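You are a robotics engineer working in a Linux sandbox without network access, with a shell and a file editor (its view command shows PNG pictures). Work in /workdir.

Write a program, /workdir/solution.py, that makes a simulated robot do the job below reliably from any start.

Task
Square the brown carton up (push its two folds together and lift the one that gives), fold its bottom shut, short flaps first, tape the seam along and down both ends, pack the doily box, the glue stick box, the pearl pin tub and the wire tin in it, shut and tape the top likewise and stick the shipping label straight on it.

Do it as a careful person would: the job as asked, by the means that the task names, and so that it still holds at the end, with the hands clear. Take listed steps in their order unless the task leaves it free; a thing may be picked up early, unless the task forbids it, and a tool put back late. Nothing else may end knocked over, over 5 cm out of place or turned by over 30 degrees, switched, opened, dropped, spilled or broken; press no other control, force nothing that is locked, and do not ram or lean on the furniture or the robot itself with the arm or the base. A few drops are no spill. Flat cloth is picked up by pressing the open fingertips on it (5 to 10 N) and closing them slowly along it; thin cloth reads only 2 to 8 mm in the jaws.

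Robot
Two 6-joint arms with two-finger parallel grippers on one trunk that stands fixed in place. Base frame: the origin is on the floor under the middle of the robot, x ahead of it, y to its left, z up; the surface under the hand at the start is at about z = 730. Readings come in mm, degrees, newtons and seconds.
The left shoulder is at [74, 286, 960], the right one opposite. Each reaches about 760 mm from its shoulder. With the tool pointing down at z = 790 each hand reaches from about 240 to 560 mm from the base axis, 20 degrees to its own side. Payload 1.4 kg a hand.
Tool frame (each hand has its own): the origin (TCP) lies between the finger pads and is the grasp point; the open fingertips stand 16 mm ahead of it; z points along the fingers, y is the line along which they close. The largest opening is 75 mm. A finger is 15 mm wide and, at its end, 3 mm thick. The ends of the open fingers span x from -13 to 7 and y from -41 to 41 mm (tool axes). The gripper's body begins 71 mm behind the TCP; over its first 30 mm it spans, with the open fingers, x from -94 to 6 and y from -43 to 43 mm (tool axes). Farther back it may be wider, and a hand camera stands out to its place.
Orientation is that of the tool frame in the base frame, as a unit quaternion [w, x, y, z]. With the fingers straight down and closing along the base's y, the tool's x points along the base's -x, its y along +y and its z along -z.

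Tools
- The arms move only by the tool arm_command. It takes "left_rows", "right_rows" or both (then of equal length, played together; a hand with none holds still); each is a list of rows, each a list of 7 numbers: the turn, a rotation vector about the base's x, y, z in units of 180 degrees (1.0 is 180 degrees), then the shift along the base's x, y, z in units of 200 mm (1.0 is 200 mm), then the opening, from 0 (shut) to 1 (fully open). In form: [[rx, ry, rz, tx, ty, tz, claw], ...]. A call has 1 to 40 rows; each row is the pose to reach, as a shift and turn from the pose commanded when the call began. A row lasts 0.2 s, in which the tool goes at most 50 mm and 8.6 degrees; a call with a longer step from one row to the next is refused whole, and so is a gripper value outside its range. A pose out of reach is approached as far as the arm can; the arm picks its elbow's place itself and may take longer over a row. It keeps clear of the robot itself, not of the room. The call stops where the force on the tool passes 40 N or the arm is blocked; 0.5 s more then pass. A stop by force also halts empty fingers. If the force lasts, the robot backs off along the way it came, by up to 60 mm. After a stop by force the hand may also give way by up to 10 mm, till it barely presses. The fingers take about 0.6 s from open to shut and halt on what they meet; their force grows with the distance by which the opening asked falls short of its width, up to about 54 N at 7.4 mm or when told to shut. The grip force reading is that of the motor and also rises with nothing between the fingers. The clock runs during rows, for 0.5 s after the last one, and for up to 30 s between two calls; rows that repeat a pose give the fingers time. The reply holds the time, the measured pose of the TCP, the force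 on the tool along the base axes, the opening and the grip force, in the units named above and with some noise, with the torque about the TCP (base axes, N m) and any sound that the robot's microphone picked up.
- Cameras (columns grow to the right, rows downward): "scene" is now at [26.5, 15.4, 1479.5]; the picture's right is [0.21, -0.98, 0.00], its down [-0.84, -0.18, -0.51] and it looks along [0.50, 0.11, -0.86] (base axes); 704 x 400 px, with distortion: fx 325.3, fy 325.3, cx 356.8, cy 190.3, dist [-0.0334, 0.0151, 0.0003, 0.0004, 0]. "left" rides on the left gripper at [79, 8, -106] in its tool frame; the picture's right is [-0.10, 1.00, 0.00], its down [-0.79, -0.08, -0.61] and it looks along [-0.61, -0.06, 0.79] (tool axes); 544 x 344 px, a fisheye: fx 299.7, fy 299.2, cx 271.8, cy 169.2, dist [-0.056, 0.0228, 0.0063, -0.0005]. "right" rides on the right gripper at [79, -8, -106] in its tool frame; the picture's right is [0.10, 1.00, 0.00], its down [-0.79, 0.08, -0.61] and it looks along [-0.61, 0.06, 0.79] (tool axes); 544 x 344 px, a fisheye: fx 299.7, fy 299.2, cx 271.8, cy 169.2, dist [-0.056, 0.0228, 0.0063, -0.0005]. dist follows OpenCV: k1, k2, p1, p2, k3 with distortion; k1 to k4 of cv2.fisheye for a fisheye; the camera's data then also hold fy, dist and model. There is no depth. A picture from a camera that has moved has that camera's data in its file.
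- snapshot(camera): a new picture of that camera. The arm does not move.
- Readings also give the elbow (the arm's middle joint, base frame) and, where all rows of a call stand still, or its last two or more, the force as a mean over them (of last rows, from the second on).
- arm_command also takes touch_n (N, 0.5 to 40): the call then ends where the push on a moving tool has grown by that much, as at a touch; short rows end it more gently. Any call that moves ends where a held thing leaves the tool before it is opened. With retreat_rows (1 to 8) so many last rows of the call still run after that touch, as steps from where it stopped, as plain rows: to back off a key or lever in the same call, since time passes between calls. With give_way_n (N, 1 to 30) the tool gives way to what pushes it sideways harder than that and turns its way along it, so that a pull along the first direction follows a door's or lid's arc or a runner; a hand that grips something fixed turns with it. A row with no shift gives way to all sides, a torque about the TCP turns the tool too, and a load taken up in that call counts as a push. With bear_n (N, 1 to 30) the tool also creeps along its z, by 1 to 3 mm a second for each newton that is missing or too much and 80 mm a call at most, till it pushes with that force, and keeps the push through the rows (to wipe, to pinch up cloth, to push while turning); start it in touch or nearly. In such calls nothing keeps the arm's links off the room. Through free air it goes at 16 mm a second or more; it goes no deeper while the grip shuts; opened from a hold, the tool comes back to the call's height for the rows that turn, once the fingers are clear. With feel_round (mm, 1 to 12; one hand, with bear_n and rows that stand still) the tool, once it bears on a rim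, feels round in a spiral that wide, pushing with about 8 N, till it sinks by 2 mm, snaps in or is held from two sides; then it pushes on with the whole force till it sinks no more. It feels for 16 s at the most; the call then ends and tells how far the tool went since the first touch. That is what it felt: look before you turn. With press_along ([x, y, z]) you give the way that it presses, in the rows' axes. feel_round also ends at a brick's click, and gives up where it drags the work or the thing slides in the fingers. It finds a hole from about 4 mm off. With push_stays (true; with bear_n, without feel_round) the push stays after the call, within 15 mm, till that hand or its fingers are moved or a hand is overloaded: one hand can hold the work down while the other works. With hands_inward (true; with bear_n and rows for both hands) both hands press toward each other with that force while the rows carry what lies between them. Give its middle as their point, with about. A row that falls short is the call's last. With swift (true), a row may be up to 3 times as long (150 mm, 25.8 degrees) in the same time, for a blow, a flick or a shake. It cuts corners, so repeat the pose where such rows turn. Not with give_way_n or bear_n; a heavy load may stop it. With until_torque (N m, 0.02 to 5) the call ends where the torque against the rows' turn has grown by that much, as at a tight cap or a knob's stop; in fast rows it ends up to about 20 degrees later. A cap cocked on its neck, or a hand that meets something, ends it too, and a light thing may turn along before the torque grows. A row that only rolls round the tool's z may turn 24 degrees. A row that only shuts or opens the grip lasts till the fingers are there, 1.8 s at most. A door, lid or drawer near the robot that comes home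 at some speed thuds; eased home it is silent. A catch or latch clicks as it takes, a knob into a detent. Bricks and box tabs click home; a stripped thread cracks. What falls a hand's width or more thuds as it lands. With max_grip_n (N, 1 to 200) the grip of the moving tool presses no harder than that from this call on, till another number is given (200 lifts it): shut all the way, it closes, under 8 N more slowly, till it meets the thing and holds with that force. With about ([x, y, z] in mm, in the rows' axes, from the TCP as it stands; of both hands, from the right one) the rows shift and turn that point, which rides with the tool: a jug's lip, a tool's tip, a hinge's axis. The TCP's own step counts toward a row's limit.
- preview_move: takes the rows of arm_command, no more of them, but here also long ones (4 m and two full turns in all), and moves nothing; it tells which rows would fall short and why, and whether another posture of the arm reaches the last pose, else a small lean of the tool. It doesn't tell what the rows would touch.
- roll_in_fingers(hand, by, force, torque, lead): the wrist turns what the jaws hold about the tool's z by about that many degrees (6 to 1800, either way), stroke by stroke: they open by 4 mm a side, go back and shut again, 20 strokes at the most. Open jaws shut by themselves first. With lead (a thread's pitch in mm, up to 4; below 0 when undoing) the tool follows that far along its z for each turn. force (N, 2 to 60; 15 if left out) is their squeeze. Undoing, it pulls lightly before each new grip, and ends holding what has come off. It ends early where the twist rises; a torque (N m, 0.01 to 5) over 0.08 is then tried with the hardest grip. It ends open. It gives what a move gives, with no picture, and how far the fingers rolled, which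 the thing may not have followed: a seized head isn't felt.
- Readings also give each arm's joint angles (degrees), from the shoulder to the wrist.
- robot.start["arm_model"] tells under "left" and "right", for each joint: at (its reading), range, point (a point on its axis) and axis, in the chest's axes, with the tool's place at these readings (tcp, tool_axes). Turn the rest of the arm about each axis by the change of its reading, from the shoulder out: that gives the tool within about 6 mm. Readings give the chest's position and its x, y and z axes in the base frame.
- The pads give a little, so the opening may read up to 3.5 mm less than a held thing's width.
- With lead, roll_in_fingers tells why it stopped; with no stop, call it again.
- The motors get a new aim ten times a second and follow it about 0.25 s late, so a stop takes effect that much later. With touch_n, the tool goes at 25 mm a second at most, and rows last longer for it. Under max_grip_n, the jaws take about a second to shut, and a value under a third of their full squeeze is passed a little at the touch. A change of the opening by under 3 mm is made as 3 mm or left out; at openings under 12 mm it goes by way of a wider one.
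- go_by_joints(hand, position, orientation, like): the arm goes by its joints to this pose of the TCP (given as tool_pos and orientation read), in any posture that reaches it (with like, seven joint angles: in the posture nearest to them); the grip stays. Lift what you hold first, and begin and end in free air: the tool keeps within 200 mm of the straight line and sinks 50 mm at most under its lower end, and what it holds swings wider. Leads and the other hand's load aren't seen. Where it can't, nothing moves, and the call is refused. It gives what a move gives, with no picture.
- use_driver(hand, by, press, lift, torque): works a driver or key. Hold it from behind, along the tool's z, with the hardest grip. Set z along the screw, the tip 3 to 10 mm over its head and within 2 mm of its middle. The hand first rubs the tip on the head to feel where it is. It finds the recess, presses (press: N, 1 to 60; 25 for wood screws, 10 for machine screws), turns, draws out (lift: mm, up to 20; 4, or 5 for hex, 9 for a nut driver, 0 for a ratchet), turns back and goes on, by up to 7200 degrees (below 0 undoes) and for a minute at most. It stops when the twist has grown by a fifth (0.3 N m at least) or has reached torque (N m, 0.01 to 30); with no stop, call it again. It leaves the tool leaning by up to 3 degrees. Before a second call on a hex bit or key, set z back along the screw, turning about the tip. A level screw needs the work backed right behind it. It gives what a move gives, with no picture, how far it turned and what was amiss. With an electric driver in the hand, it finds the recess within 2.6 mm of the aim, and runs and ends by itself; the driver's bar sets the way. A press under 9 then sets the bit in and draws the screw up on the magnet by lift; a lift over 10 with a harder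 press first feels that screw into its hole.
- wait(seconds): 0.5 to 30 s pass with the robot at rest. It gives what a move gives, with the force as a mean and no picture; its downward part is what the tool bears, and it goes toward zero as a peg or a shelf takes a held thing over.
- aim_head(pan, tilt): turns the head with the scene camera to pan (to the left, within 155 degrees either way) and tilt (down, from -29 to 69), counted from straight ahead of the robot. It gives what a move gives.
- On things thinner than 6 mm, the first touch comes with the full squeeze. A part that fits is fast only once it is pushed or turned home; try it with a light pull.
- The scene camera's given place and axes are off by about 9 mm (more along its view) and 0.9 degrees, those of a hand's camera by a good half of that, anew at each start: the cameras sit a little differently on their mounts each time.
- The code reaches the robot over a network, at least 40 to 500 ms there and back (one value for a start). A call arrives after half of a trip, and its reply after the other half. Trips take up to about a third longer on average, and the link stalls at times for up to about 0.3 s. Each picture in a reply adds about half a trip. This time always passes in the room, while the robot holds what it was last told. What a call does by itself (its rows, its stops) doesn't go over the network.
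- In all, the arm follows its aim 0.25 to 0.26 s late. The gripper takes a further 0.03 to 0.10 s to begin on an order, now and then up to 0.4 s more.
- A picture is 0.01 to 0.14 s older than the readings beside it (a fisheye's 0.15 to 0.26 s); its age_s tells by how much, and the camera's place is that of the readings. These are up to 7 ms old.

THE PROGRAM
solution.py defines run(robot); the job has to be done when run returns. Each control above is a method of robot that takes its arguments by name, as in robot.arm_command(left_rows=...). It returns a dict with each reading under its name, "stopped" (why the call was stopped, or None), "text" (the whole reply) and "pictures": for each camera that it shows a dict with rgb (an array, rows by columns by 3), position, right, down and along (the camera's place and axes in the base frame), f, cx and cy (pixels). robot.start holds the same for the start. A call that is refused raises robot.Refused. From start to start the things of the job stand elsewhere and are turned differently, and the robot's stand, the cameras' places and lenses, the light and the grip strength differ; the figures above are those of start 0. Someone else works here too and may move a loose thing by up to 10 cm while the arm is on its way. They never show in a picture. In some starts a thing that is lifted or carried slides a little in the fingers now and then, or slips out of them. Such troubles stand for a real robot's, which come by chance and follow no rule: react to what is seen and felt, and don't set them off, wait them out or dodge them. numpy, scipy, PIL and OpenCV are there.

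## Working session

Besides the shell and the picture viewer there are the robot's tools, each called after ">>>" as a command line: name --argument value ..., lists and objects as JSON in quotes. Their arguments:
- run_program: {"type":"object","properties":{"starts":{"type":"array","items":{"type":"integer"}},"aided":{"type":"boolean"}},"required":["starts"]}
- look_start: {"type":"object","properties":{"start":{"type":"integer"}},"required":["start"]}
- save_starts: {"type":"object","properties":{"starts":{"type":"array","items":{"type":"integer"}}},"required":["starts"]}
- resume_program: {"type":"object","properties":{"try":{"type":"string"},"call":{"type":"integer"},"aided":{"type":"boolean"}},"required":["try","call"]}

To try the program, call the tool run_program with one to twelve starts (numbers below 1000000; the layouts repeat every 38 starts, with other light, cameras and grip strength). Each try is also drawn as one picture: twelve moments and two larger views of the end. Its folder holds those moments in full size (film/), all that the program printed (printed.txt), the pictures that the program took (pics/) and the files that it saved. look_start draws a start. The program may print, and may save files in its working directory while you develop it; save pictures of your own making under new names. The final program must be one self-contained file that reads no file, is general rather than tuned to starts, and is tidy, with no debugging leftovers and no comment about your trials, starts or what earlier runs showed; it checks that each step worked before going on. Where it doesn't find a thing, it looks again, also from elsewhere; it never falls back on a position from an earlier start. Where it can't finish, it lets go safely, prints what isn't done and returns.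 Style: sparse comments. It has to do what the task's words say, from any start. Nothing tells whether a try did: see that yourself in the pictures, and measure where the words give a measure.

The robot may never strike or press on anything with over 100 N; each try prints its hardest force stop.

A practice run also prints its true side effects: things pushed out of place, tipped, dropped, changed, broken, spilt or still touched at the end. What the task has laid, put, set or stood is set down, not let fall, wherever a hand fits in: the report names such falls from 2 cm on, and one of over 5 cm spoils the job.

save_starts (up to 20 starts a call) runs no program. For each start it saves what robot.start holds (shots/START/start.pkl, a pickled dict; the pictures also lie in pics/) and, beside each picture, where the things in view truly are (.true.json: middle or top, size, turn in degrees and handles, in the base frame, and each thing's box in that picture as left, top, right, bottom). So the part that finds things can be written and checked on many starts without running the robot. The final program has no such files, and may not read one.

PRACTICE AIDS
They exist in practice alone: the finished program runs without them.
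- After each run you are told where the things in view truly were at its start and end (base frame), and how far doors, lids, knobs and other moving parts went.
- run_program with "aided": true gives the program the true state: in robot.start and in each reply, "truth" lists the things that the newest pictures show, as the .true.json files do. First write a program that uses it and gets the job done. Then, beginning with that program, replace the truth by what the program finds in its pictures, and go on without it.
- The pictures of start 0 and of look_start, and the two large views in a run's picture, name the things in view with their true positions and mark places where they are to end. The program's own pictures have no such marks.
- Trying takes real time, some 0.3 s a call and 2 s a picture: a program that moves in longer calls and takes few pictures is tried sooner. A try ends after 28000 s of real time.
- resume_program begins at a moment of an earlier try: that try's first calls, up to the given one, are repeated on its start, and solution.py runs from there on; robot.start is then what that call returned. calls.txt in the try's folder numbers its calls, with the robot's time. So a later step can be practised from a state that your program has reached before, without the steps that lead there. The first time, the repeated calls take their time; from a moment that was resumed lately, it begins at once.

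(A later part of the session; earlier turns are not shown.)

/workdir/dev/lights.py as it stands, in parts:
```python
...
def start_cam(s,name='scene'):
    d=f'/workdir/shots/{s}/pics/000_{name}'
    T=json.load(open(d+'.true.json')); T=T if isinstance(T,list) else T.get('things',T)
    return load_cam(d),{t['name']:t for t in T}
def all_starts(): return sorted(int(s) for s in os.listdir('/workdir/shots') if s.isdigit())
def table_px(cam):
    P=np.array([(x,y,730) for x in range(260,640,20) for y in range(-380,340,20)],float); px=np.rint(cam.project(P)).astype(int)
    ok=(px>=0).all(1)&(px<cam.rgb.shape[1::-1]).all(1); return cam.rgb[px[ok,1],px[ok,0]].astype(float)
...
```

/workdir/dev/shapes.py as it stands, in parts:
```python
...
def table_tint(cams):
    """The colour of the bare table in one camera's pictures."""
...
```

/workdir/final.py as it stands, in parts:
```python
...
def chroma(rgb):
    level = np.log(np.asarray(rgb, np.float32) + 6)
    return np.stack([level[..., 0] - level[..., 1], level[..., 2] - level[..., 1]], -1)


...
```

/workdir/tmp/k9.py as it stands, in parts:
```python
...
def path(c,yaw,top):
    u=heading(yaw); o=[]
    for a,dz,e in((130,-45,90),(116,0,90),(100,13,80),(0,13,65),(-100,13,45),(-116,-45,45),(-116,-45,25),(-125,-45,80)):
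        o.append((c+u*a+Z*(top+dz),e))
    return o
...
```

```bash
cd /workdir/dev; cat dbg.py; ls ../runs/118_start1036/pics | head -40; cat lights.py; cat see.py mask.py
```

```text
from main import *
import pickle, os, json, glob, sys, time, traceback, inspect
np.set_printoptions(precision=1, suppress=True, linewidth=200)
TRUTH_NAME={UPTURNED_GUN:'teal tape gun',DOILIES:DOILIES,GLUE:GLUE,TUB:TUB,TIN:TIN,GUN:'teal tape gun',LABEL:LABEL,FLAT:'brown carton'}
class Halt(Exception): pass
LOG=[]
def log(*a,show=False):
    line=' '.join(str(x) for x in a); LOG.append(line)
    if show: print(line)
def where():
    f=[x for x in inspect.stack(0) if x.filename.endswith(('job.py','tape.py','pack.py','main.py','eyes.py'))]
    return '<'.join(f'{x.function}:{x.lineno}' for x in f[:2])
class Spy:
    """Wraps the robot: logs each call, keeps truth."""
    def __init__(s, robot):
        s.r=robot; s.start=robot.start; s.Refused=robot.Refused; s.n=0; s.truth={}; s.fresh=set(); s.time=0; s.peak=0
        s._t(robot.start)
    def _t(s,r):
        if r.get('pictures'): s.fresh={t['name'] for t in r.get('truth',[]) or []}
        for t in r.get('truth',[]) or []: s.truth[t['name']]=t
    def __getattr__(s,name):
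        f=getattr(s.r,name)
        def g(**k):
            r=f(**k); s.n+=1; s._t(r); s.time=r.get('time',s.time)
            if r.get('heard'): log(f'  #{s.n} HEARD',r['heard'],where(),show=not set(map(str,np.ravel(r['heard'])))<={'rip','snap'} and 'thud' in str(r['heard']))
            if name=='go_by_joints':
                h=k['hand']; d=np.array(r[h+'_tool_pos'])-s.last[h+'_tool_pos']
                if np.abs(d).max()>4: log(f'  #{s.n} anchor {h} moved {d}',where())
            elif name not in('snapshot','preview_move','aim_head'):
                s.last=r
                hs=[h for h in HANDS if h+'_rows' in k or k.get('hand')==h]
                o={a:b for a,b in k.items() if not a.endswith('_rows') and a not in ('like','position','orientation','hand')}
                line=f'  #{s.n} {where()} {o if o else ""} '
                for h in hs or HANDS:
                    line+=f"{h[0].upper()} {np.array(r[h+'_tool_pos'])} F{np.array(r[h+'_ft_force'])} o{r[h+'_opening']} "
                known=('left_','right_','chest','head','time','text','truth','pictures','stopped','heard')
                ex={a:b for a,b in r.items() if not a.startswith(known) and 'joints allow' not in a}
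                bad=any('out of reach' in a or 'leant' in a for a in r) or bool(r['stopped'] and 'as much as was asked' not in r['stopped'])
                log(line, (r['stopped'] or '').replace('; the commanded pose now lies on the row\'s line, as far along as the tool got',' [line]').replace('the force on the tool changed by as much as was asked','touch'), ex or '',show=bad)
            return r
        return g
def load_cam(path):
    d=json.load(open(path+'.json')); d['rgb']=cv2.imread(path+'.png')[...,::-1]
    return Camera(d,os.path.basename(path).split('_')[1])
def rectify(cam,z,x0,x1,y0,y1,s=2.0,grid=50):
    xs=np.arange(x1,x0,-1/s); ys=np.arange(y1,y0,-1/s)
    P=np.stack([*np.meshgrid(xs,ys,indexing='ij'),np.full((len(xs),len(ys)),z)],-1)
    px=cam.project(P).astype(np.float32)
    im=cv2.remap(np.ascontiguousarray(cam.rgb[...,::-1]),px[...,0],px[...,1],cv2.INTER_CUBIC)
    if grid:
        ov=im.copy()
        for x in np.arange(math.ceil(x0/grid)*grid,x1,grid):
            r=int((x1-x)*s); cv2.line(ov,(0,r),(im.shape[1],r),(255,255,255),1); cv2.putText(im,str(int(x)),(0,r-2),0,0.4,(0,0,255),1); cv2.putText(ov,str(int(x)),(0,r-2),0,0.4,(0,0,255),1)
        for y in np.arange(math.ceil(y0/grid)*grid,y1,grid):
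            c=int((y1-y)*s); cv2.line(ov,(c,0),(c,im.shape[0]),(255,255,255),1); cv2.putText(im,str(int(y)),(c+1,10),0,0.4,(0,0,255),1); cv2.putText(ov,str(int(y)),(c+1,10),0,0.4,(0,0,255),1)
        im=cv2.addWeighted(im,0.6,ov,0.4,0)
    return im
def tile(ims,c):
    H=max(i.shape[0] for i in ims); W=max(i.shape[1] for i in ims); rows=(len(ims)+c-1)//c
    m=np.zeros((rows*H,c*W,3),np.uint8)
    for k,i in enumerate(ims): m[k//c*H:k//c*H+i.shape[0],k%c*W:k%c*W+i.shape[1]]=i
    return m
def carton_state(T):
    o=[]; c=T.get('brown carton')
    if c: o.append(f"c{[round(x) for x in c['centre']]} y{c['yaw']:.0f} t{c['tilt']}")
    for n,t in sorted(T.items()):
        if 'now' in t and abs(t['now'])>1.5 and 'back wall' not in n and 'right wall' not in n: o.append(''.join(w[0] for w in n.split()[2:])+f"={t['now']:.0f}")
    return ' '.join(o)
def true_carton(T):
    """place as the shapes count it"""
    t=T['brown carton']; skew=T.get('brown carton left wall',{}).get('now',2.0); c=vec(*t['centre'][:2],730); z=t['centre'][2]; yaw=t['yaw']
    if z<745 and t['tilt'] is not None and 'brown carton left top flap' in T and 'brown carton right top flap' in T and skew<20:
        yaw=bearing(np.subtract(T['brown carton right top flap']['centre'],T['brown carton left top flap']['centre']))
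    if z<745 or z>865: return c,yaw,skew
    if z<800: return c-heading(yaw+180-skew)*71.75,yaw,180-skew
    return c+heading(yaw+skew)*71.75,yaw,skew
def offline_kin(s=2):
    st=pickle.load(open(f'/workdir/shots/{s}/start.pkl','rb'))
    return {h:Kinematics(st['arm_model'][h],np.array(st['chest position'])) for h in HANDS}
def hand_points(jaws=75):
    g=jaws/2; P=[]
    for s in(-1,1):
        for x,z,t in((7,16,3),(-8,16,3),(-29,-5,10),(-50,-27,16),(-72,-36,19),(-94,-45,23),(-94,-60,23),(7,-60,23),(7,-48,23),(7,-16,13)):
            P+=[(x,s*g,z),(x,s*(g+t),z)]
        P+=[(x,s*43,z) for x in(-94,-44,6) for z in(-60,-82)]
        P+=[(95,s*20,-119),(79,s*20,-103),(79,s*20,-135),(40,0,-117)]
    P+=[(-44+30*math.cos(a),30*math.sin(a),z) for a in np.arange(0,6.2,.785) for z in(-120,-165,-210)]
    return np.array(P,float)
def plate_clear(p,R,jaws=75):
    P=p+hand_points(jaws)@R.T
    return np.maximum(P[:,0]-160,P[:,2]-862).min()
def arm_spheres(kin,p,R,jaws):
    q,P=kin.solve(p,R)
    if q is None: return None
    _,_,ax,_=kin.forward(q); s,el,j4,w=P; d=unit(w-j4); n=ax[1]; a5=np.cross(d,n)
    L=lambda a,b,k: [a+(b-a)*t for t in np.linspace(0,1,k)]
    o=[(c,33.3) for c in L(w+a5*68+d*5.6,w+d*5.6,3)]+[(c,36) for c in L(j4,el,14)]+[(c,40) for c in L(el,s,10)]+[(el+unit(np.cross(j4-el,n))*25,85)]+[(j4+n*s*12+a5*3.6,43.3) for s in(-1,1)]
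    o+=[(c,24) for c in L(w,p+R@vec(-44,0,-100),4)]+[(p+R@vec(a,s*40,-69),5) for a in np.linspace(-87,-3,4) for s in(-1,0,1)]
    o+=[(c,6) for s in(-1,1) for c in L(p+R@vec(0,s*(jaws/2+2),8),p+R@vec(-15,s*(jaws/2+12),-45),3)+[p+R@vec(-50,s*(jaws/2+12),-40),p+R@vec(-84,s*(jaws/2+12),-50)]]
    o+=[(p+R@vec(79,0,-119),16),(p+R@vec(40,0,-117),10),(p+R@vec(-88,0,-100),10)]
    return np.array([a for a,b in o]),np.array([b for a,b in o])
GUN_SPHERES=np.array([(x,-17,0,17) for x in range(-145,-20,20)]+[(36.5+36*math.cos(a),10+36*math.sin(a),z,17) for a in np.arange(0,6.2,.785) for z in(-12,12)]+[(140.5,-49.5,z,13) for z in(-16,16)]+[(105,-30,z,13) for z in(-16,16)])
def arm_gap(K,left,right,hold=None):
    A=arm_spheres(K['left'],*left);B=arm_spheres(K['right'],*right)
    if A is None or B is None: return -99
    if hold is not None:
        B=np.vstack([B[0],right[0]+(GUN_SPHERES[:,:3]-hold[0])@hold[1]@right[1].T]),np.r_[B[1],GUN_SPHERES[:,3]]
    return (np.linalg.norm(A[0][:,None]-B[0],axis=2)-A[1][:,None]-B[1]).min()

VIEWS={}
def watch(spy):
    """Logs what the eyes find beside the truth."""
    def wrap_(cls,name,after):
        f=getattr(cls,name); f=getattr(f,'plain',f)
        def g(s,*a,**k):
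            t=time.process_time()
            try: r=f(s,*a,**k)
            except (Upset,Stuck) as e:
                after(s,a,e,time.process_time()-t); raise
            after(s,a,r,time.process_time()-t); return r
        g.plain=f; setattr(cls,name,g)
    def err(name,at):
        t=spy.truth.get(TRUTH_NAME.get(name))
        if not t: return ''
        c,yaw=(true_carton(spy.truth)[:2] if name==FLAT else (vec(*t['centre']),t['yaw']))
        return f"err {(at[0]-c)[:2]} {0 if name in ROUND else wrap(at[1]-yaw,180):.1f}"+('' if t['name'] in spy.fresh else ' (old)')+(f" TILT {t['tilt']}" if name!=FLAT and (t['tilt'] or 0)>8 and name!=GUN else '')
    TRACE[:]=[lambda *a: log('  ~',*a,show=a[0]=='label' and a[2]>0.1)]
    play=getattr(Rig.play,'plain',Rig.play)
    def checked(s,tracks,*a,**k):
        at={h:(*s.aim[h],s.jaws[h]) for h in HANDS}; m=99; gap=pl=999; n=len(next(iter(tracks.values())))
        for i in sorted({*range(0,n,2),n-1}):
            for h,t in tracks.items(): at[h]=t[i]; m=min(m,s.kin[h].margin(*t[i][:2])); pl=min(pl,plate_clear(*t[i]))
            if np.linalg.norm(at['left'][0]-at['right'][0])<450: gap=min(gap,arm_gap(s.kin,at['left'],at['right'],spy.job.hold))
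        if m<3 or gap<8 or pl<8: log(f'  ? #{spy.n+1} {where()} margin {m:.0f} gap {gap:.0f} plate {pl:.0f}')
        return play(s,tracks,*a,**k)
    checked.plain=play; Rig.play=checked
    def snap(s,a,cam,dt): VIEWS[spy.n]=dict(name=cam.name,p=cam.p,R=cam.R,truth={k:v for k,v in spy.truth.items() if k in spy.fresh},where=where(),hands={h:(*s.pose(h),s.opening(h)) for h in HANDS})
    wrap_(Rig,'snap',snap)
    wrap_(View,'locate',lambda s,a,r,dt: log(f'@{spy.n} locate {a[0]} worth {r[0]:.2f} {r[1]}',err(a[0],place(r[1])),f'{dt:.1f}s'))
    wrap_(Eyes,'confirm',lambda s,a,r,dt: log(f'@{spy.n} confirm {a[1]}',r if isinstance(r,Exception) else '',err(a[1],s.places[a[1]])))
    def carton_(s,a,r,dt):
        o=''
        if 'brown carton' in spy.truth:
            c,yaw,sk=true_carton(spy.truth); o=f'err {(r[0]-c)[:2]} {wrap(r[1]-yaw,180):.1f} {r[2]-sk:.1f} | '+carton_state(spy.truth)
        log(f'@{spy.n} carton {r[0][:2]} {r[1]:.1f} skew {r[2]:.1f} {r[3]} agree {r[4]:.2f}',o,f'{dt:.1f}s')
    wrap_(Eyes,'carton',carton_)
    wrap_(Eyes,'expect',lambda s,a,r,dt: log(f'@{spy.n} expect',r if isinstance(r,Exception) else r-vec(*a[1][:2],a[2]),carton_state(spy.truth)))
    wrap_(Eyes,'solve',lambda s,a,r,dt: log(f'@{spy.n} solve',r if isinstance(r,Exception) else f'{r[1]:.2f} {r[0]}',f'{dt:.1f}s'))
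    for cls,name in ((Taper,'taped'),(Packer,'packed'),(Labeller,'label_seen'),(Taper,'parking'),(Dragger,'drag_plan'),(Packer,'spot'),(Job,'squaring_place')):
        if hasattr(cls,name): wrap_(cls,name,lambda s,a,r,dt,name=name: log(f'@{spy.n} {name}',np.round(r,2).tolist() if name in('taped','label_seen') and not isinstance(r,Exception) else r,f'{dt:.1f}s',show=name in('taped','label_seen')))
    for cls in (Upset,Stuck):
        def init(s,*a,cls=cls): Exception.__init__(s,*a); log(f'!! #{spy.n} {cls.__name__}',*[str(x)[:110] for x in a],where(),show=True)
        cls.__init__=init
def state_line(spy):
    T=spy.truth; o=carton_state(T)
    if 'brown carton' in T:
        c,yaw,_=true_carton(T); u,v=axes(yaw)
        for n in (*SIZE,LABEL):
            t=T.get(n)
            if t and np.linalg.norm(t['centre'][:2]-c[:2])<110: d=t['centre']-c; o+=f" | {n.split()[0]} {d@u:.0f},{d@v:.0f},{d[2]:.0f} y{wrap(t['yaw']-yaw,180):.0f} t{t['tilt']}"
    return o
def save(job,spy,name):
    rig=job.rig; keep=rig.robot,rig.state; rig.robot=None; rig.state={k:v for k,v in rig.state.items() if k!='pictures'}
    pickle.dump(dict(job=job,n=spy.n,truth=spy.truth),open(f'ck_{name}.pkl','wb')); rig.robot,rig.state=keep
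def begin(robot,ck=None):
    spy=Spy(robot); watch(spy)
    if not ck: spy.job=Job(Rig(spy)); return spy,spy.job
    run,name=ck.split('/')
    d=pickle.load(open(run_dir(run)+f'/ck_{name}.pkl','rb'))
    job=spy.job=d['job']; fresh=Job(Rig.__new__(Rig)); job.__dict__={**fresh.__dict__,**job.__dict__}; job.eyes.__dict__={**fresh.eyes.__dict__,**job.eyes.__dict__}; job.rig.robot=spy; job.home=job.rig.home; job.rig.heard=''
    if 'left_tool_pos' in robot.start: job.rig.state=robot.start
    spy.n=d['n']; spy.truth={**d['truth'],**spy.truth}
    return spy,job
def finish():
    open('log.txt','w').write('\n'.join(LOG)+'\n'); pickle.dump(VIEWS,open('views.pkl','wb')); LOG.clear(); VIEWS.clear()
def debug_run(robot,ck=None,last=99,brief=False,upset=0,before=None,faults=None):
    spy,job=begin(robot,ck); faults and inject(spy,*faults); first=int(ck.split('/')[1]) if ck else 0
    try:
        if before: before(job)
        if upset:
            rig=job.rig; spy.n=upset
            for h in HANDS: rig.aim[h],rig.order[h],rig.jaws[h]=rig.pose(h),rig.reading(h),rig.opening(h)
            job.withdraw()
        for k,(name,*step) in enumerate(job.steps()):
            if k<first: continue
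            save(job,spy,k)
            log(f'== {k} {name} call {spy.n} t{spy.time:.0f} |',state_line(spy),show=not brief)
            if k>last: break
            job.attempt(*step)
        else: log('== done call',spy.n,f't{spy.time:.0f}',state_line(spy),show=True)
    except Stuck: log('STUCK in',k,name,state_line(spy),show=True)
    except Exception: log(traceback.format_exc()[-1500:],show=True)
    finally: finish()
def run_dir(run): return sorted(glob.glob(f'/workdir/runs/{run}_*' if '_' not in run else f'/workdir/runs/{run.replace("_","_start")}'))[-1]
def old_cam(run,n):
    d=run_dir(run); V=pickle.load(open(d+'/views.pkl','rb')); rec=V[n]
    files=sorted((f for f in glob.glob(f"{d}/pics/*.png") if not os.path.basename(f).startswith('000')),key=lambda f:int(os.path.basename(f).split('_')[0]))
    cam=load_cam(files[len(files)-len(V)+list(V).index(n)][:-4]); cam.p,cam.R=rec['p'],rec['R']; assert cam.name==rec['name']
    return cam,rec
def old_job(run,k=None):
    d=run_dir(run)
    return pickle.load(open(sorted(glob.glob(d+'/ck_*.pkl'),key=os.path.getmtime)[-1] if k is None else f'{d}/ck_{k}.pkl','rb'))['job']
def old_view(run,n):
    """The View of call n of a run, with its calibrated pose and record."""
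    cam,rec=old_cam(run,n); tints=old_job(run).eyes.tints
    return View(cam,tints[cam.name] if cam.name in tints else table_tint([cam])),rec

class DryRobot:
    """Follows each command perfectly."""
    Refused=Halt
class DryRig(Rig):
    def __init__(s,start=2,verbose=1):
        s.kin=offline_kin(start); s.aim=dict(HOME); s.jaws={h:75. for h in HANDS}; s.verbose=verbose; s.worst=[99,999,999]; s.state={}; s.robot=None; s.heard=''; s.job=None
    def pose(s,h): return s.aim[h]
    def force(s,h): return Z*0
    def opening(s,h): return s.jaws[h]
    def wait(s,t): pass
    def home(s,*hands):
        for h in hands or HANDS: s.follow({h:[s.eased(h,s.aim[h][0]+Z*max(0,1000-s.aim[h][0][2]),s.aim[h][1]),HOME[h]]})
    def play(s,tracks,**o):
        m={h:99 for h in tracks}; gap=999; pl=999
        for i in range(len(next(iter(tracks.values())))):
            for h,t in tracks.items():
                s.aim[h],s.jaws[h]=t[i][:2],t[i][2]; m[h]=min(m[h],s.kin[h].margin(*t[i][:2])); pl=min(pl,plate_clear(*t[i]))
            gap=min(gap,arm_gap(s.kin,*[(*s.aim[h],s.jaws[h]) for h in HANDS],s.job.hold))
        s.worst=[min(s.worst[0],*m.values()),min(s.worst[1],gap),min(s.worst[2],pl)]
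        if s.verbose and (s.verbose>1 or min(m.values())<8 or gap<25 or pl<15):
            print('  ',where(),{h[0]:round(v) for h,v in m.items()},'gap',round(gap),'plate',round(pl))
class DryEyes(Eyes):
    def expect(s,*a,**k): pass
    def confirm(s,h,name,trust=0): return s.places[name]
def dry(start=2,verbose=1,press=False):
    rig=DryRig(start,verbose); job=Job(rig); job.eyes=DryEyes(rig); rig.job=job; job.bear=lambda h,f: 0.0
    if not press: job.press=lambda h,p,R,*a: (p,R)
    return job

def spy_gun(pictures=True):
    """After each stroke with the gun: its true pose in the carton's frame."""
    follow=getattr(Rig.follow,'plain',Rig.follow)
    def f(s,paths,*a,**k):
        r=follow(s,paths,*a,**k); spy=s.robot; w=where()
        if w.startswith(('draw','tape:')) and 'right' in paths and spy.job.hold:
            cam=s.snap('scene'); T=spy.truth; g=T['teal tape gun']; c,yaw,_=true_carton(T); u,v=axes(yaw)
            top=c+Z*((TALL if T['brown carton']['centre'][2]>820 else LOW)+BOARD/2)
            d=vec(*g['handles'][0])-g['centre']; t=math.degrees(math.atan2(-d@u,d[2]))+math.degrees(math.atan2(17,94))*-1
            x=-tilted(Z,-u,t); y=cross(-v,x); at=g['centre']+x*ROLLER[0]+y*ROLLER[1]-top
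            p,R=s.pose('right'); G=R@spy.job.hold[1].T; est=p+G@(ROLLER-spy.job.hold[0])-top
            log(f'  g#{spy.n} {w} true {vec(at@u,at@v,at[2])} tilt {t:.0f} side {math.degrees(math.asin(unit(d)@v)):.0f} | est {vec(est@u,est@v,est[2])} tilt {math.degrees(math.atan2(G[:,0]@u,-G[2,0])):.0f} | F{s.force("right")@np.column_stack([u,v,Z])} ',show=True)
        return r
    f.plain=follow; Rig.follow=f

def draw_plan(view,blocks=(),masks=(),x0=150,x1=850,y0=-650,y1=550,s=0.8):
    im=rectify(view.cam,TABLE,x0,x1,y0,y1,s,100)
    P=lambda p: np.column_stack([(y1-p[:,1])*s,(x1-p[:,0])*s]).astype(np.int32)
    for mask,col in masks:
        for c in cv2.findContours(mask.astype(np.uint8),cv2.RETR_LIST,cv2.CHAIN_APPROX_NONE)[0]: cv2.polylines(im,[P(GRID[c[:,0,1],c[:,0,0]])],True,col,1)
    for B,col in blocks:
        for c in cv2.findContours((gaps(GRID,B)<0).astype(np.uint8),cv2.RETR_LIST,cv2.CHAIN_APPROX_NONE)[0]: cv2.polylines(im,[P(GRID[c[:,0,1],c[:,0,0]])],True,col,1)
    return im

def inject(spy,chance,most=3,only=None,seed=0):
    """Opens the carrying hand by itself now and then, to try the recovery."""
    rng=np.random.default_rng(int(np.asarray(spy.start['pictures']['scene']['rgb']).sum())+seed if 'pictures' in spy.start else seed)
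    play=Rig.play; left=[most]
    def faulty(s,tracks,carrying=False,**k):
        w=where(); n=len(next(iter(tracks.values())))
        if carrying and left[0] and len(tracks)==1 and not w.startswith(('draw','stand_up','flip')) and (not only or re.search(only,w)) and rng.random()<chance*min(1,n/14):
            left[0]-=1; (h,t),=tracks.items(); i=int(rng.integers(0,n)); o=s.opening(h)
            t=t+[t[-1]]*3
            play(s,{h:t[:i]+[(p,R,min(75,o+16)) for p,R,_ in t[i:i+3]]+[(*t[i+2][:2],min(75,o+16))]*2},**k)
            s.grip(h,0)
            raise Upset(f'INJECTED drop row {i}/{n} at {s.pose(h)[0].round()} {w}')
        return play(s,tracks,carrying,**k)
    faulty.plain=play.plain; Rig.play=faulty
000_left.json
000_left.png
000_right.json
000_right.png
000_scene.json
000_scene.png
006_scene.json
006_scene.png
007_scene.json
007_scene.png
009_scene.json
009_scene.png
011_scene.json
011_scene.png
014_right.json
014_right.png
018_right.json
018_right.png
021_right.json
021_right.png
026_scene.json
026_scene.png
028_scene.json
028_scene.png
030_scene.json
030_scene.png
033_right.json
033_right.png
037_right.json
037_right.png
040_right.json
040_right.png
045_scene.json
045_scene.png
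047_scene.json
047_scene.png
049_scene.json
049_scene.png
052_left.json
052_left.png
"""lights.py [starts] : how each thing is found in the start's head picture"""
from dbg import *
def start_cam(s,name='scene'):
    d=f'/workdir/shots/{s}/pics/000_{name}'
    T=json.load(open(d+'.true.json')); T=T if isinstance(T,list) else T.get('things',T)
    return load_cam(d),{t['name']:t for t in T}
def all_starts(): return sorted(int(s) for s in os.listdir('/workdir/shots') if s.isdigit())
def table_px(cam):
    P=np.array([(x,y,730) for x in range(260,640,20) for y in range(-380,340,20)],float); px=np.rint(cam.project(P)).astype(int)
    ok=(px>=0).all(1)&(px<cam.rgb.shape[1::-1]).all(1); return cam.rgb[px[ok,1],px[ok,0]].astype(float)
def one(s):
    cam,T=start_cam(s); eyes=Eyes(None); eyes.tints['scene']=table_tint([cam]); view=View(cam,eyes.tints['scene']); eyes.map_table(view)
    o={}
    for name in (FLAT,GUN,LABEL,*SIZE):
        t=T.get(TRUTH_NAME[name])
        if not t: o[name]=(9,0); continue
        w,x=view.locate(name,eyes.on_table)
        c=true_carton(T)[0] if name==FLAT else vec(*t['centre'])
        o[name]=(w,np.linalg.norm(x[:2]-c[:2]))
    a=table_px(cam)
    return s,view.level,(a.max(1)>=253).mean(),(a.min(1)>=250).mean(),eyes.tints['scene'],o
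if __name__=='__main__':
    from multiprocessing import Pool
    S=[int(a) for a in sys.argv[1:]] or all_starts()
    R=Pool(2).map(one,S); bad=0
    for s,l,sat,wh,tint,o in R:
        weak=[f'{n.split()[0]} {w:.2f}/{e:.0f}' for n,(w,e) in o.items() if w<LEAST_WORTH.get(n,0.62)+0.1 or e>45]
        bad+=any(w<LEAST_WORTH.get(n,0.62) or e>45 for n,(w,e) in o.items())
        if weak or sat>0.3 or len(S)<12: print(s,f'level {l:.0f} sat {sat:.2f} white {wh:.2f} tint {tint[0]:.2f} {tint[1]:.2f}',' | '.join(weak))
    print('bad',bad,'of',len(R),'levels',np.percentile([r[1] for r in R],[0,5,25,50,75,95,100]))
"""see.py cols scale RUN:n[:x0,y0,x1,y1] ... ; n = call number, or fK for film picture K"""
from dbg import *
ims=[]; c=int(sys.argv[1]); s=float(sys.argv[2])
for spec in sys.argv[3:]:
    run,ns,*box=spec.split(':')
    for n in ns.split(','):
        im=cv2.imread(sorted(glob.glob(run_dir(run)+'/film/*.png'))[int(n[1:])]) if n[0]=='f' else old_cam(run,int(n))[0].rgb[...,::-1]
        if im.shape[1]==544: im=im[::-1,::-1]
        elif box: x0,y0,x1,y1=map(int,box[0].split(',')); im=im[y0:y1,x0:x1]
        k=s if im.shape[1]!=544 else min(s,1.0)
        im=cv2.resize(np.ascontiguousarray(im),None,fx=k,fy=k,interpolation=cv2.INTER_CUBIC)
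        cv2.putText(im,f'{run}:{n}',(3,14),0,0.5,(0,0,255),1); ims.append(im)
m=tile(ims,c); cv2.imwrite('/workdir/tmp/a.png',m); print(m.shape)
"""mask.py colour RUN:n ... : picture beside the colour's share"""
from dbg import *
ims=[]
for spec in sys.argv[2:]:
    run,n=spec.split(':'); view,rec=old_view(run,int(n)); a=view.cam.rgb[...,::-1]
    m=np.stack([view.table*120,view.share(sys.argv[1])*255,view.dark*120],-1).astype(np.uint8)
    ims+=[np.ascontiguousarray(x[:344,90:634] if view.cam.name=='scene' else x[::-1,::-1]) for x in (a,m)]
    cv2.putText(ims[-2],spec,(3,14),0,0.5,(0,0,255),1)
cv2.imwrite('/workdir/tmp/a.png',tile(ims,2))
```

```bash
cd /workdir/dev; cat main.py
```

```text
from pack import *


class Job(Folder, Taper, Packer, Labeller):
    def __init__(self, rig):
        super().__init__(rig, Eyes(rig))
        self.carton = None  # its place and skew when last seen
        self.gun_home = self.gun_park = None
        self.gathered = set()

    def attempt(self, step, *args, times=7):
        """Runs a step again, from a fresh look, as often as it is upset."""
        for _ in range(times):
            try:
                return step(*args)
            except Upset as upset:
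                reason = str(upset)
                self.withdraw()
        raise Stuck(reason)

    def withdraw(self):
        """Puts down what is held, frees the fingers and brings both hands home."""
        rig = self.rig
        for _ in range(3):
            try:
                rig.wait(1.5)
                if self.held and rig.opening(HAND_FOR[self.held[0]]) > SIZE[self.held[0]][1] - 8:
                    h, (c, way) = HAND_FOR[self.held[0]], self.eyes.places[self.held[0]]
                    p, R = self.holding(c, way)
                    rig.follow({h: [rig.eased(h, p + Z * max(25, rig.aim[h][0][2] - p[2]), R), (p + Z * 25, R)]})
                    self.set_down(c, way, 25)
                self.held = None
                if self.hold and rig.opening('right') > 10:
                    rig.rise('right', 80)
                    self.park_gun()
                self.hold_gun(None)
                rig.follow({h: [(*rig.pose(h), min(75, rig.opening(h) + 12))] * 2 for h in HANDS}, max_grip_n=200)
                rig.follow({h: [rig.eased(h, p + (Z * 30 - R[:, 2] * 25) * share, R, 6) if p[2] < 990 else (p, R) for share in (0.3, 1)]
                            for h in HANDS for p, R in [rig.aim[h]]}, step=12)
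                return self.home()
            except Upset:
                continue

    def fitted(self, shape, view, loose=()):
        """A shape of the carton fitted to the picture, near its last place or else wherever there is card."""
        eyes = self.eyes
        found = eyes.carton(shape, [self.carton], loose, view)
        if found[4] < 0.6:
            c, yaw, skew = self.carton
            middle = corners(shape(*self.carton, *[loose][:len(loose) > 0])).mean(0)
            blobs = [at for at, _ in view.blobs('card', middle[2] - TABLE, 1500) if eyes.on_table(at)]
            for at in blobs:
                guesses = [(c + (at - middle) * [1, 1, 0], yaw + more, skew) for more in (-30, 0, 30)]
                guesses += [(c, yaw, other) for other in (2, 30, 80) if shape is lying]
                found = max(found, eyes.carton(shape, guesses, loose, view), key=lambda fit: fit[4])
        return found

    def see(self, shape, loose=()):
        """Looks whether the carton has this shape, and keeps its place if so."""
        found = self.fitted(shape, self.eyes.look(), loose)
        if found[4] < (0.3 if self.snagged or self.half_shut else 0.45):
            return None
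        self.carton = found[:3]
        return found

    def standing(self, level, flaps, goal=None):
        """Where the upright carton is; it is brought to the goal first if it stands far from that."""
        for _ in range(3):
            found = self.see(lambda c, yaw, skew, flaps: upright(c, yaw, skew, level, flaps), flaps)
            if not found:
                raise Upset("the carton doesn't stand as it should")
            c, yaw, skew = self.carton
            self.eyes.places[CARTON] = c, yaw
            if goal is None or (apart((c, yaw), (goal, YAW)) < (vec(15, 6) if goal is FINISH else vec(26, 9))).all():
                return found
            self.slide(c, yaw, goal, level - 40, lambda: self.eyes.expect(lambda *at: upright(*at, level, flaps), c, yaw, skew))
            self.carton = goal, YAW, skew
            self.home()
        raise Upset("the carton can't be brought to its place")

    def at_packing(self, name):
        """The prisms that will stand about when this item is packed."""
        gone = list(BED)[:list(BED).index(name) + 1]
        gun = prisms(GUN, *self.gun_park or self.gun_home)
        return np.vstack([self.eyes.blocks(*gone, GUN, FLAT, CARTON), gun, prisms(CARTON, PACKING, YAW)])

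    def make_way(self, zone, gather=False):
        """Moves the items out of the zone; with gather, also those that couldn't be taken from straight above."""
        eyes = self.eyes
        items = [name for name in SIZE if name in eyes.places]
        eyes.survey(items)
        for last in (False, True):
            for name in sorted(items, key=lambda name: eyes.places[name][0][0]):
                inside = gaps(footprint(prisms(name, *eyes.places[name])), zone).min() < 10
                if inside or gather and name not in self.gathered and not self.grasps(name, *eyes.places[name], UPRIGHT, self.at_packing(name)):
                    if self.relocate(name, zone, self.at_packing(name)):
                        self.gathered.add(name)
                    elif inside and last:
                        raise (Upset if self.draw_out(name) else Stuck)(f"the {name} can't be moved out of the way")

    def get_ready(self):
        eyes = self.eyes
        self.home()
        eyes.survey([FLAT])
        eyes.calibrate()
        eyes.survey([FLAT, GUN, LABEL, POSTER, *SIZE])
        self.gun_home = eyes.places[GUN]
        self.carton = *eyes.places[FLAT], 2.0

    def squaring_place(self):
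        """Near the usual one, with room for the hands beside what must stay where it is."""
        fixed = footprint(self.eyes.blocks(FLAT, *SIZE))
        spots = [(SQUARING[0] + vec(x, y, 0), SQUARING[1] + more) for x in (0, -12, 12) for y in range(0, 121, 10) for more in (0, -6, 6)]
        return max(spots, key=lambda at: 4 * min(gaps(fixed, squaring_zone(*at, 58)).min(), 14) - np.dot(apart(at, SQUARING), (0.3, 1)))

    def square(self):
        eyes = self.eyes
        for _ in range(5):
            if not self.see(lying):
                raise Stuck("the carton doesn't lie as it should")
            c, yaw, skew = self.carton
            eyes.places[FLAT] = c, yaw
            if skew > 55:
                return
            goal = self.squaring_place()
            way = [prisms(FLAT, c + (goal[0] - c) * t, yaw + (goal[1] - yaw) * t) for t in (0.25, 0.5, 0.75)]
            self.make_way(np.vstack([*way, squaring_zone(*goal, 35), turning_zone()]))
            if (apart((c, yaw), goal) < vec(16, 6)).all():
                self.square_up(c, yaw)
                self.carton = c, yaw, 80.0
            else:
                self.slide_flat(c, yaw, *goal)
                self.carton = *goal, 2.0
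            self.home()
        raise Stuck("the carton can't be squared up")

    def stand(self):
        self.eyes.places.pop(FLAT, None)
        if self.see(lying):
            c, yaw, skew = self.carton
            self.stand_up(c, yaw, TALL, BENCH, lambda: self.eyes.expect(lying, c, yaw, skew))
            self.home()
        self.carton = BENCH, YAW, 85.0
        self.standing(TALL, OPEN)

    def shut_flaps(self, level, goal):
        self.shut(*self.standing(level, OPEN, goal)[:3], level)
        self.home()
        self.carton = *self.carton[:2], 90.0
        self.standing(level, SPRUNG)

    def park(self):
        """Gets the gun to lie, out of the carton's way, so that it can be taken with the grip for taping."""
        eyes = self.eyes
        for _ in range(6):
            gun, lie = eyes.find(GUN), eyes.lies[GUN]
            fixed = eyes.blocks(GUN, *SIZE)
            if self.gun_park and (apart(gun, self.gun_park) < vec(18, 6)).all():
                if lie == GUN:
                    return
                self.take_gun(FLIPPING_GRIP)
                self.flip_gun(gun[1])
                self.lay_gun(self.gun_park)
            elif grips := self.gun_grips(gun, lie, fixed):
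                self.gun_park, grip = self.parking(self.gun_park or gun, grips)
                hands = under([gun_grip(gun, grip), gun_grip(self.gun_park, TAPING_GRIP)], 35)
                self.make_way(np.vstack([prisms(GUN, *self.gun_park), prisms(lie, *self.gun_park), hands, turning_zone()]), gather=True)
                self.take_gun(grip)
                self.carry_gun(self.gun_park)
                self.lay_gun(self.gun_park)
            elif plan := self.drag_plan(GUN, vec(*prisms(lie, *gun)[1, :2], TABLE + 57), lambda *at: self.gun_grips(at, lie, fixed), fixed):
                way = [prisms(lie, gun[0] + plan[-1] * t, gun[1]) for t in np.linspace(0.2, 1, 5)]
                self.make_way(np.vstack([*way, turning_zone()]))
                self.drag(GUN, *plan)
            else:
                break
            self.home()
        raise Stuck("the tape gun can't be got at")

    def park_gun(self):
        p, R = gun_grip(self.gun_park, self.hold)
        self.rig.move('right', *self.rig.eased('right', p + Z * 200, R, 6), carrying=True)
        self.lay_gun(self.gun_park)

    def tape_seam(self, level, goal):
        self.standing(level, SHUT if self.cut == level else SPRUNG)
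        self.park()
        if self.cut != level:
            c, yaw, _, flaps, _ = self.standing(level, SPRUNG, goal)
            self.take_gun(TAPING_GRIP)
            self.tape(c, yaw, level, flaps)
            self.park_gun()
            self.home()
        if min(self.taped(*self.standing(level, SHUT)[:2], level)) < 0.75:
            self.cut = None
            raise Upset("the tape doesn't run along the whole seam and down both ends")

    def turn_over(self):
        eyes = self.eyes

        def on_end(*at):
            return upright(*at, TALL, SHUT)

        for _ in range(10):
            view = eyes.look()
            (c, yaw, skew, _, agreement), shape = max(((self.fitted(shape, view), shape) for shape in (on_end, tipped)),
                                                      key=lambda fit: fit[0][4])
            if agreement < 0.45:
                raise Stuck("the carton doesn't stand as it should")
            self.carton = c, yaw, skew
            if shape is on_end and seam_share(view, c, yaw, TALL) < 0.5:
                return
            check = partial(eyes.expect, shape, c, yaw, skew)
            due, height = (BENCH, 105) if shape is on_end else (HALFWAY, 73)
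            if (apart((c, yaw), (due, YAW)) > vec(26, 9)).any():
                self.slide(c, yaw, due, height, check)
            elif shape is on_end:
                self.tip(c, yaw, check)
                due = HALFWAY
            else:
                self.stand_up(c, yaw, LOW, PACKING, check)
                due = PACKING
            self.carton = due, YAW, 90.0
            self.home()
        raise Stuck("the carton can't be turned over")

    def pack(self, name):
        eyes = self.eyes
        for _ in range(6):
            c, yaw, skew = self.standing(LOW, OPEN, PACKING)[:3]
            beside = eyes.note(eyes.look(), name) and gaps(eyes.places[name][0], prisms(CARTON, c, yaw)) > 12
            if not beside and self.packed(name, c, yaw):
                if self.stowed == name or not self.retrieve(name, c, yaw):
                    return eyes.places.pop(name)
            elif ways := self.grasps(name, *(eyes.places[name] if beside else eyes.find(name)), UPRIGHT, eyes.blocks(name)):
                self.take(name, *ways[0])
            elif self.relocate(name, prisms(CARTON, c, yaw), eyes.blocks(name)) or self.draw_out(name):
                continue
            else:
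                break
            self.stow(c, yaw, partial(eyes.expect, lambda *at: upright(*at, LOW, OPEN), c, yaw, skew))
            if self.packed(name, c, yaw):
                return eyes.places.pop(name)
        raise Stuck(f"the {name} can't be brought into the carton")

    def return_gun(self):
        eyes = self.eyes
        self.park()
        blocks = eyes.blocks(GUN)
        for grip in self.gun_grips(eyes.places[GUN], GUN, blocks):
            if self.gun_fits(self.gun_home, grip, blocks) >= 0:
                self.take_gun(grip)
                self.carry_gun(self.gun_home)
                self.lay_gun(self.gun_home)
                self.home()
                if (apart(eyes.find(GUN), self.gun_home) > vec(25, 12)).any():
                    raise Upset("the tape gun isn't back at its place")
                return

    def label(self):
        eyes = self.eyes
        for _ in range(4):
            turned, share = paper_on(eyes.look(), *self.standing(LOW, SHUT)[:2])
            trace('label', turned, share)
            if share > 0.3:
                if share < 0.85 or abs(turned) > 8:
                    raise Stuck("the label doesn't lie straight on the carton")
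                return
            self.standing(LOW, SHUT, FINISH)
            eyes.find(LABEL)
            hold = self.take_label()
            self.see(lambda *at: upright(*at, LOW, SHUT))
            self.lay_label(self.carton[0], self.carton[1] - 2, hold)
            self.home()
        raise Stuck("the label can't be brought onto the carton")

    def steps(self):
        return [('finding the things', self.get_ready),
                ('squaring the carton up', self.square),
                ('standing the carton up', self.stand),
                ('folding the bottom shut', self.shut_flaps, TALL, BENCH),
                ('getting the tape gun ready', self.park),
                ('taping the bottom', self.tape_seam, TALL, BENCH),
                ('turning the carton over', self.turn_over),
                *((f'packing the {name}', self.pack, name) for name in BED),
                ('folding the top shut', self.shut_flaps, LOW, FINISH),
                ('taping the top', self.tape_seam, LOW, FINISH),
                ('sticking the label on', self.label),
                ('putting the tape gun back', self.return_gun)]


def run(robot):
    job = Job(Rig(robot))
    steps = job.steps()
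    for k, (_, *step) in enumerate(steps):
        try:
            job.attempt(*step)
        except Exception as reason:
            with suppress(Exception):
                job.withdraw()
            print(f'Stopped: {reason}. Not done:', ', '.join(step[0] for step in steps[k:]))
            return
    print('The carton is packed, taped and labelled.')
```

```bash
cd /workdir/dev; python3 - <<'E'
import cv2, numpy as np
a=cv2.imread('../runs/118_start1036/pics/006_scene.png'); b=cv2.imread('../shots/2065/pics/000_scene.png')
cv2.imwrite('../tmp/a.png',np.vstack([a,b]))
E
cat ../runs/118_start1036/log.txt | grep -v '^  #' | head -30 | cut -c1-160
```

```text
== 0 finding the things call 0 t0 | c[352, -16, 732] y-63 t0 lw=2
@5 locate flat carton worth 0.00 [0. 0. 0.] err [-352.   16.] 63.0 0.0s
@6 locate flat carton worth 0.00 [0. 0. 0.] err [-352.   16.] 63.0 0.0s
@8 locate flat carton worth 0.00 [0. 0. 0.] err [-352.   16.] 63.0 0.0s
@10 locate flat carton worth 0.00 [0. 0. 0.] err [-352.   16.] 63.0 0.0s
@13 locate flat carton worth 0.00 [0. 0. 0.] err [-352.   16.] 63.0 0.0s
@16 locate flat carton worth 0.00 [0. 0. 0.] err [-352.   16.] 63.0 0.0s
@19 locate flat carton worth 0.69 [325.5 -21.4 -64. ] err [-26.5  -5.4] -1.0 0.1s
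@23 locate flat carton worth 0.00 [0. 0. 0.] err [-352.   16.] 63.0 0.0s
@25 locate flat carton worth 0.00 [0. 0. 0.] err [-352.   16.] 63.0 0.0s
@27 locate flat carton worth 0.00 [0. 0. 0.] err [-352.   16.] 63.0 0.0s
@30 locate flat carton worth 0.00 [0. 0. 0.] err [-352.   16.] 63.0 0.0s
@33 locate flat carton worth 0.00 [0. 0. 0.] err [-352.   16.] 63.0 0.0s
@36 locate flat carton worth 0.71 [325.  -20.1 -64. ] err [-27.   -4.1] -1.0 0.1s
@97 locate flat carton worth 0.00 [0. 0. 0.] err [-352.   16.] 63.0 (old) 0.0s
@99 locate flat carton worth 0.00 [0. 0. 0.] err [-352.   16.] 63.0 (old) 0.0s
@101 locate flat carton worth 0.00 [0. 0. 0.] err [-352.   16.] 63.0 (old) 0.0s
@104 locate flat carton worth 0.00 [0. 0. 0.] err [-352.   16.] 63.0 (old) 0.0s
@107 locate flat carton worth 0.00 [0. 0. 0.] err [-352.   16.] 63.0 0.0s
@110 locate flat carton worth 0.70 [324.9 -19.7 -64. ] err [-27.1  -3.7] -1.0 (old) 0.1s
@112 solve 0.68 [ 35.1   0.4   0.8  -1.4   0.6   1.3  -0.1  -0.3  -0.   -3.8   1.1 -10.   -0.   -0.    0.2   1.9  -2.   -7.1  -0.6   0.3   0.2  -0.    0.1   0.3
  -0.3  -0.1   0.4  -2.7   0.3  -0.4  -0.9  -2.2   6.   -0.1  -0.5  -0.1] 7.1s
@114 locate flat carton worth 0.00 [0. 0. 0.] err [-352.   16.] 63.0 (old) 0.0s
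@115 locate flat carton worth 0.00 [0. 0. 0.] err [-352.   16.] 63.0 (old) 0.0s
@117 locate flat carton worth 0.00 [0. 0. 0.] err [-352.   16.] 63.0 (old) 0.0s
@119 locate flat carton worth 0.00 [0. 0. 0.] err [-352.   16.] 63.0 (old) 0.0s
@122 locate flat carton worth 0.45 [353.4 -21.4 -61. ] err [ 1.4 -5.4] 2.0 (old) 0.1s
@125 locate flat carton worth 0.00 [0. 0. 0.] err [-352.   16.] 63.0 (old) 0.0s
@128 locate flat carton worth 0.73 [355.7 -17.8 -61. ] err [ 3.7 -1.8] 2.0 (old) 0.1s
@130 locate tape gun worth 0.85 [ 489.8 -426.8   21.6] err [ 4.8 21.2] 0.6 0.3s
```

View /workdir/tmp/a.png

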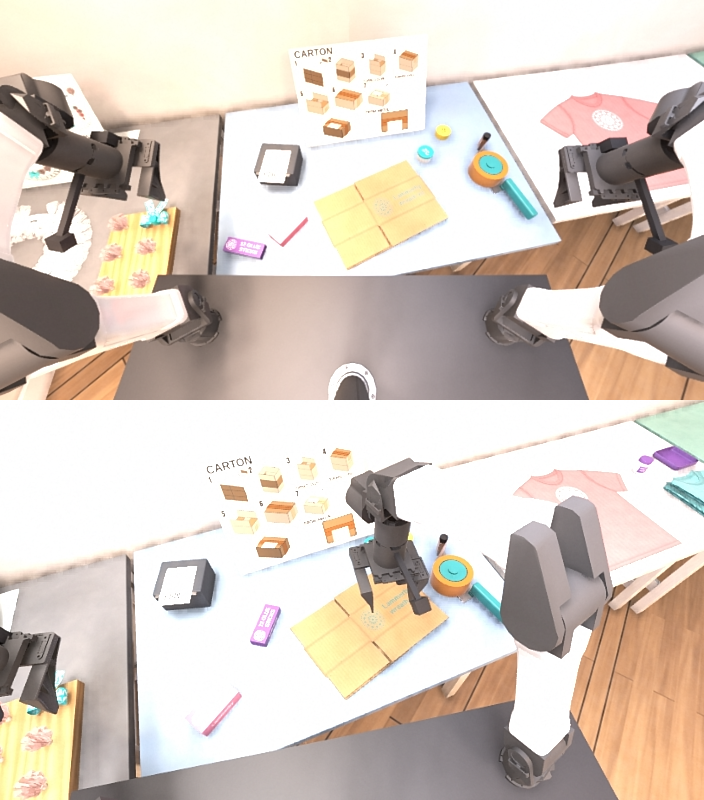

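```bash
cd /workdir/dev; cat > /tmp/o1.py <<'E'
import sys; sys.path.insert(0,'/workdir/dev')
from lights import *
np.set_printoptions(precision=2)
rows=[]
for s in all_starts():
    cam,T=start_cam(s); a=table_px(cam); t=table_tint([cam]); 
    ch=chroma(a); ok=(a.max(1)<252)&(a.mean(1)>120)&(np.abs(ch).max(1)<0.3)
    w=ch[ok,0]-ch[ok,1]
    u=np.median(ch[ok][w<np.percentile(w,10)+0.08],0) if ok.sum()>3 else np.zeros(2)*np.nan
    rows.append((s,(a.max(1)>=253).mean(),(a.min(1)>=250).mean(),*t,*u,ok.sum()))
R=np.array(rows)
print('tint pct',np.percentile(R[:,3:5],[1,5,50,95,99],axis=0))
for r in R[np.argsort(-R[:,1])][:14]: print(r)
E
python3 /tmp/o1.py
```

```text
tint pct [[-0.16  0.  ]
 [-0.14  0.04]
 [-0.08  0.09]
 [-0.02  0.15]
 [ 0.02  0.16]]
[2065.      0.76    0.52    0.      0.     -0.06    0.09   77.  ]
[1036.      0.74    0.42    0.      0.      0.      0.03   89.  ]
[ 25.     0.23   0.01  -0.12   0.1   -0.12   0.1  344.  ]
[2092.      0.2     0.05   -0.07    0.07   -0.07    0.07  356.  ]
[2106.      0.15    0.02   -0.14    0.1    -0.13    0.1   334.  ]
[2015.      0.15    0.01   -0.11    0.1    -0.11    0.09  528.  ]
[2089.      0.08    0.01   -0.1     0.09   -0.09    0.1   531.  ]
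[2104.      0.08    0.     -0.13    0.11   -0.13    0.1   433.  ]
[ 36.     0.07   0.    -0.09   0.13  -0.08   0.11 493.  ]
[2098.      0.07    0.     -0.19    0.15   -0.19    0.15  407.  ]
[2107.      0.05    0.     -0.11    0.13   -0.11    0.13  562.  ]
[2032.      0.04    0.03   -0.11    0.1    -0.11    0.1   460.  ]
[  9.     0.04   0.01  -0.05   0.05  -0.05   0.05 439.  ]
[2057.      0.03    0.01   -0.05    0.05   -0.04    0.04  472.  ]
```

```bash
cd /workdir/dev; grep -n "share(\|\.table\|\.light\|\.level\|\.dark\|\.tint\b" job.py tape.py pack.py main.py | cut -c1-200; grep -n "def seam_share" -A16 tape.py; grep -n "def taped" -A22 tape.py; grep -n "def paper_on" -A20 pack.py
```

```text
tape.py:17:def seam_share(view, c, yaw, level):
tape.py:23:def leg_share(view, c, yaw, level, side):
tape.py:215:        shares = [seam_share(self.eyes.look(), c, yaw, level)]
tape.py:219:            shares.append(leg_share(self.eyes.view(h), c, yaw, level, SIDE[h]))
main.py:211:            if shape is on_end and seam_share(view, c, yaw, TALL) < 0.5:
17:def seam_share(view, c, yaw, level):
18-    """How much of the seam shows tape."""
19-    right, _, area = view.inside('tape', c + block(0, 0, 190, 20, level + 2, level + 2) @ turn(Z, yaw).T)
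20-    return right / area
21-
22-
23-def leg_share(view, c, yaw, level, side):
24-    """How much of the lane down an end wall has a stronger colour than the card beside it."""
25-    def warmth(*across):
26-        pts = [[(side * (LENGTH / 2 + BOARD), y, level - depth) for y in across] for depth in range(8, 34, 3)]
27-        px = view.cam.project(c + np.array(pts) @ turn(Z, yaw).T)
28-        return np.median(map_coordinates(view.cam.warmth, px.T[::-1], order=1), 0)
29-
30-    return np.mean(warmth(*range(-12, 13, 3)) > 1.12 * np.median(warmth(*range(-60, -39, 3))))
31-
32-
33-class Taper(Dragger):
213:    def taped(self, c, yaw, level):
214-        """The shares of the seam and of the lanes down the left and the right wall that show tape."""
215-        shares = [seam_share(self.eyes.look(), c, yaw, level)]
216-        for h, along, across, way in (('left', -188, 0, 0), ('right', 170, -40, 140)):
217-            p = c + turn(Z, yaw) @ vec(along, across, level + 35)
218-            self.rig.follow({h: [(*self.rig.eased(h, p + Z * up, down(yaw + way, 15)), 75) for up in (60, 0)]}, step=45, spin=8)
219-            shares.append(leg_share(self.eyes.view(h), c, yaw, level, SIDE[h]))
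220-            self.home(h)
221-        return shares
16:def paper_on(view, c, yaw):
17-    """The largest pale patch on the shut carton's top: its turn against the carton, and its size in labels."""
18-    top = np.stack(np.meshgrid(np.arange(-96, 97), np.arange(-68, 69), [LOW + 2]), -1)[:, :, 0]
19-    px = view.cam.project(c + top @ turn(Z, yaw).T).astype(np.float32)
20-    pale = cv2.remap(view.cam.warmth, px[..., 0], px[..., 1], cv2.INTER_LINEAR) < 0.6
21-    rims = cv2.findContours(cv2.morphologyEx(pale.astype(np.uint8), cv2.MORPH_OPEN, np.ones((5, 5))), cv2.RETR_EXTERNAL, cv2.CHAIN_APPROX_NONE)[0]
22-    if not rims:
23-        return 0.0, 0.0
24-    rim = max(rims, key=cv2.contourArea)
25-    return wrap(cv2.minAreaRect(rim)[2], 90), cv2.contourArea(rim) / (114 * 76)
26-
27-
28-class Packer(Dragger):
29-    held = None  # the item in a hand: its name, and its middle and axes in the tool's frame
30-    stowed = None  # the item last set down in the carton
31-    retrievals = ()  # the items tried for after a fall into the carton
32-
33-    def grasps(self, name, c, yaw, pitches, blocks):
34-        """The hand's poses for taking an item at this place among these prisms, the best first."""
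35-        kin = self.rig.kin[HAND_FOR[name]]
36-        ahead = bearing(c - kin.base)
```

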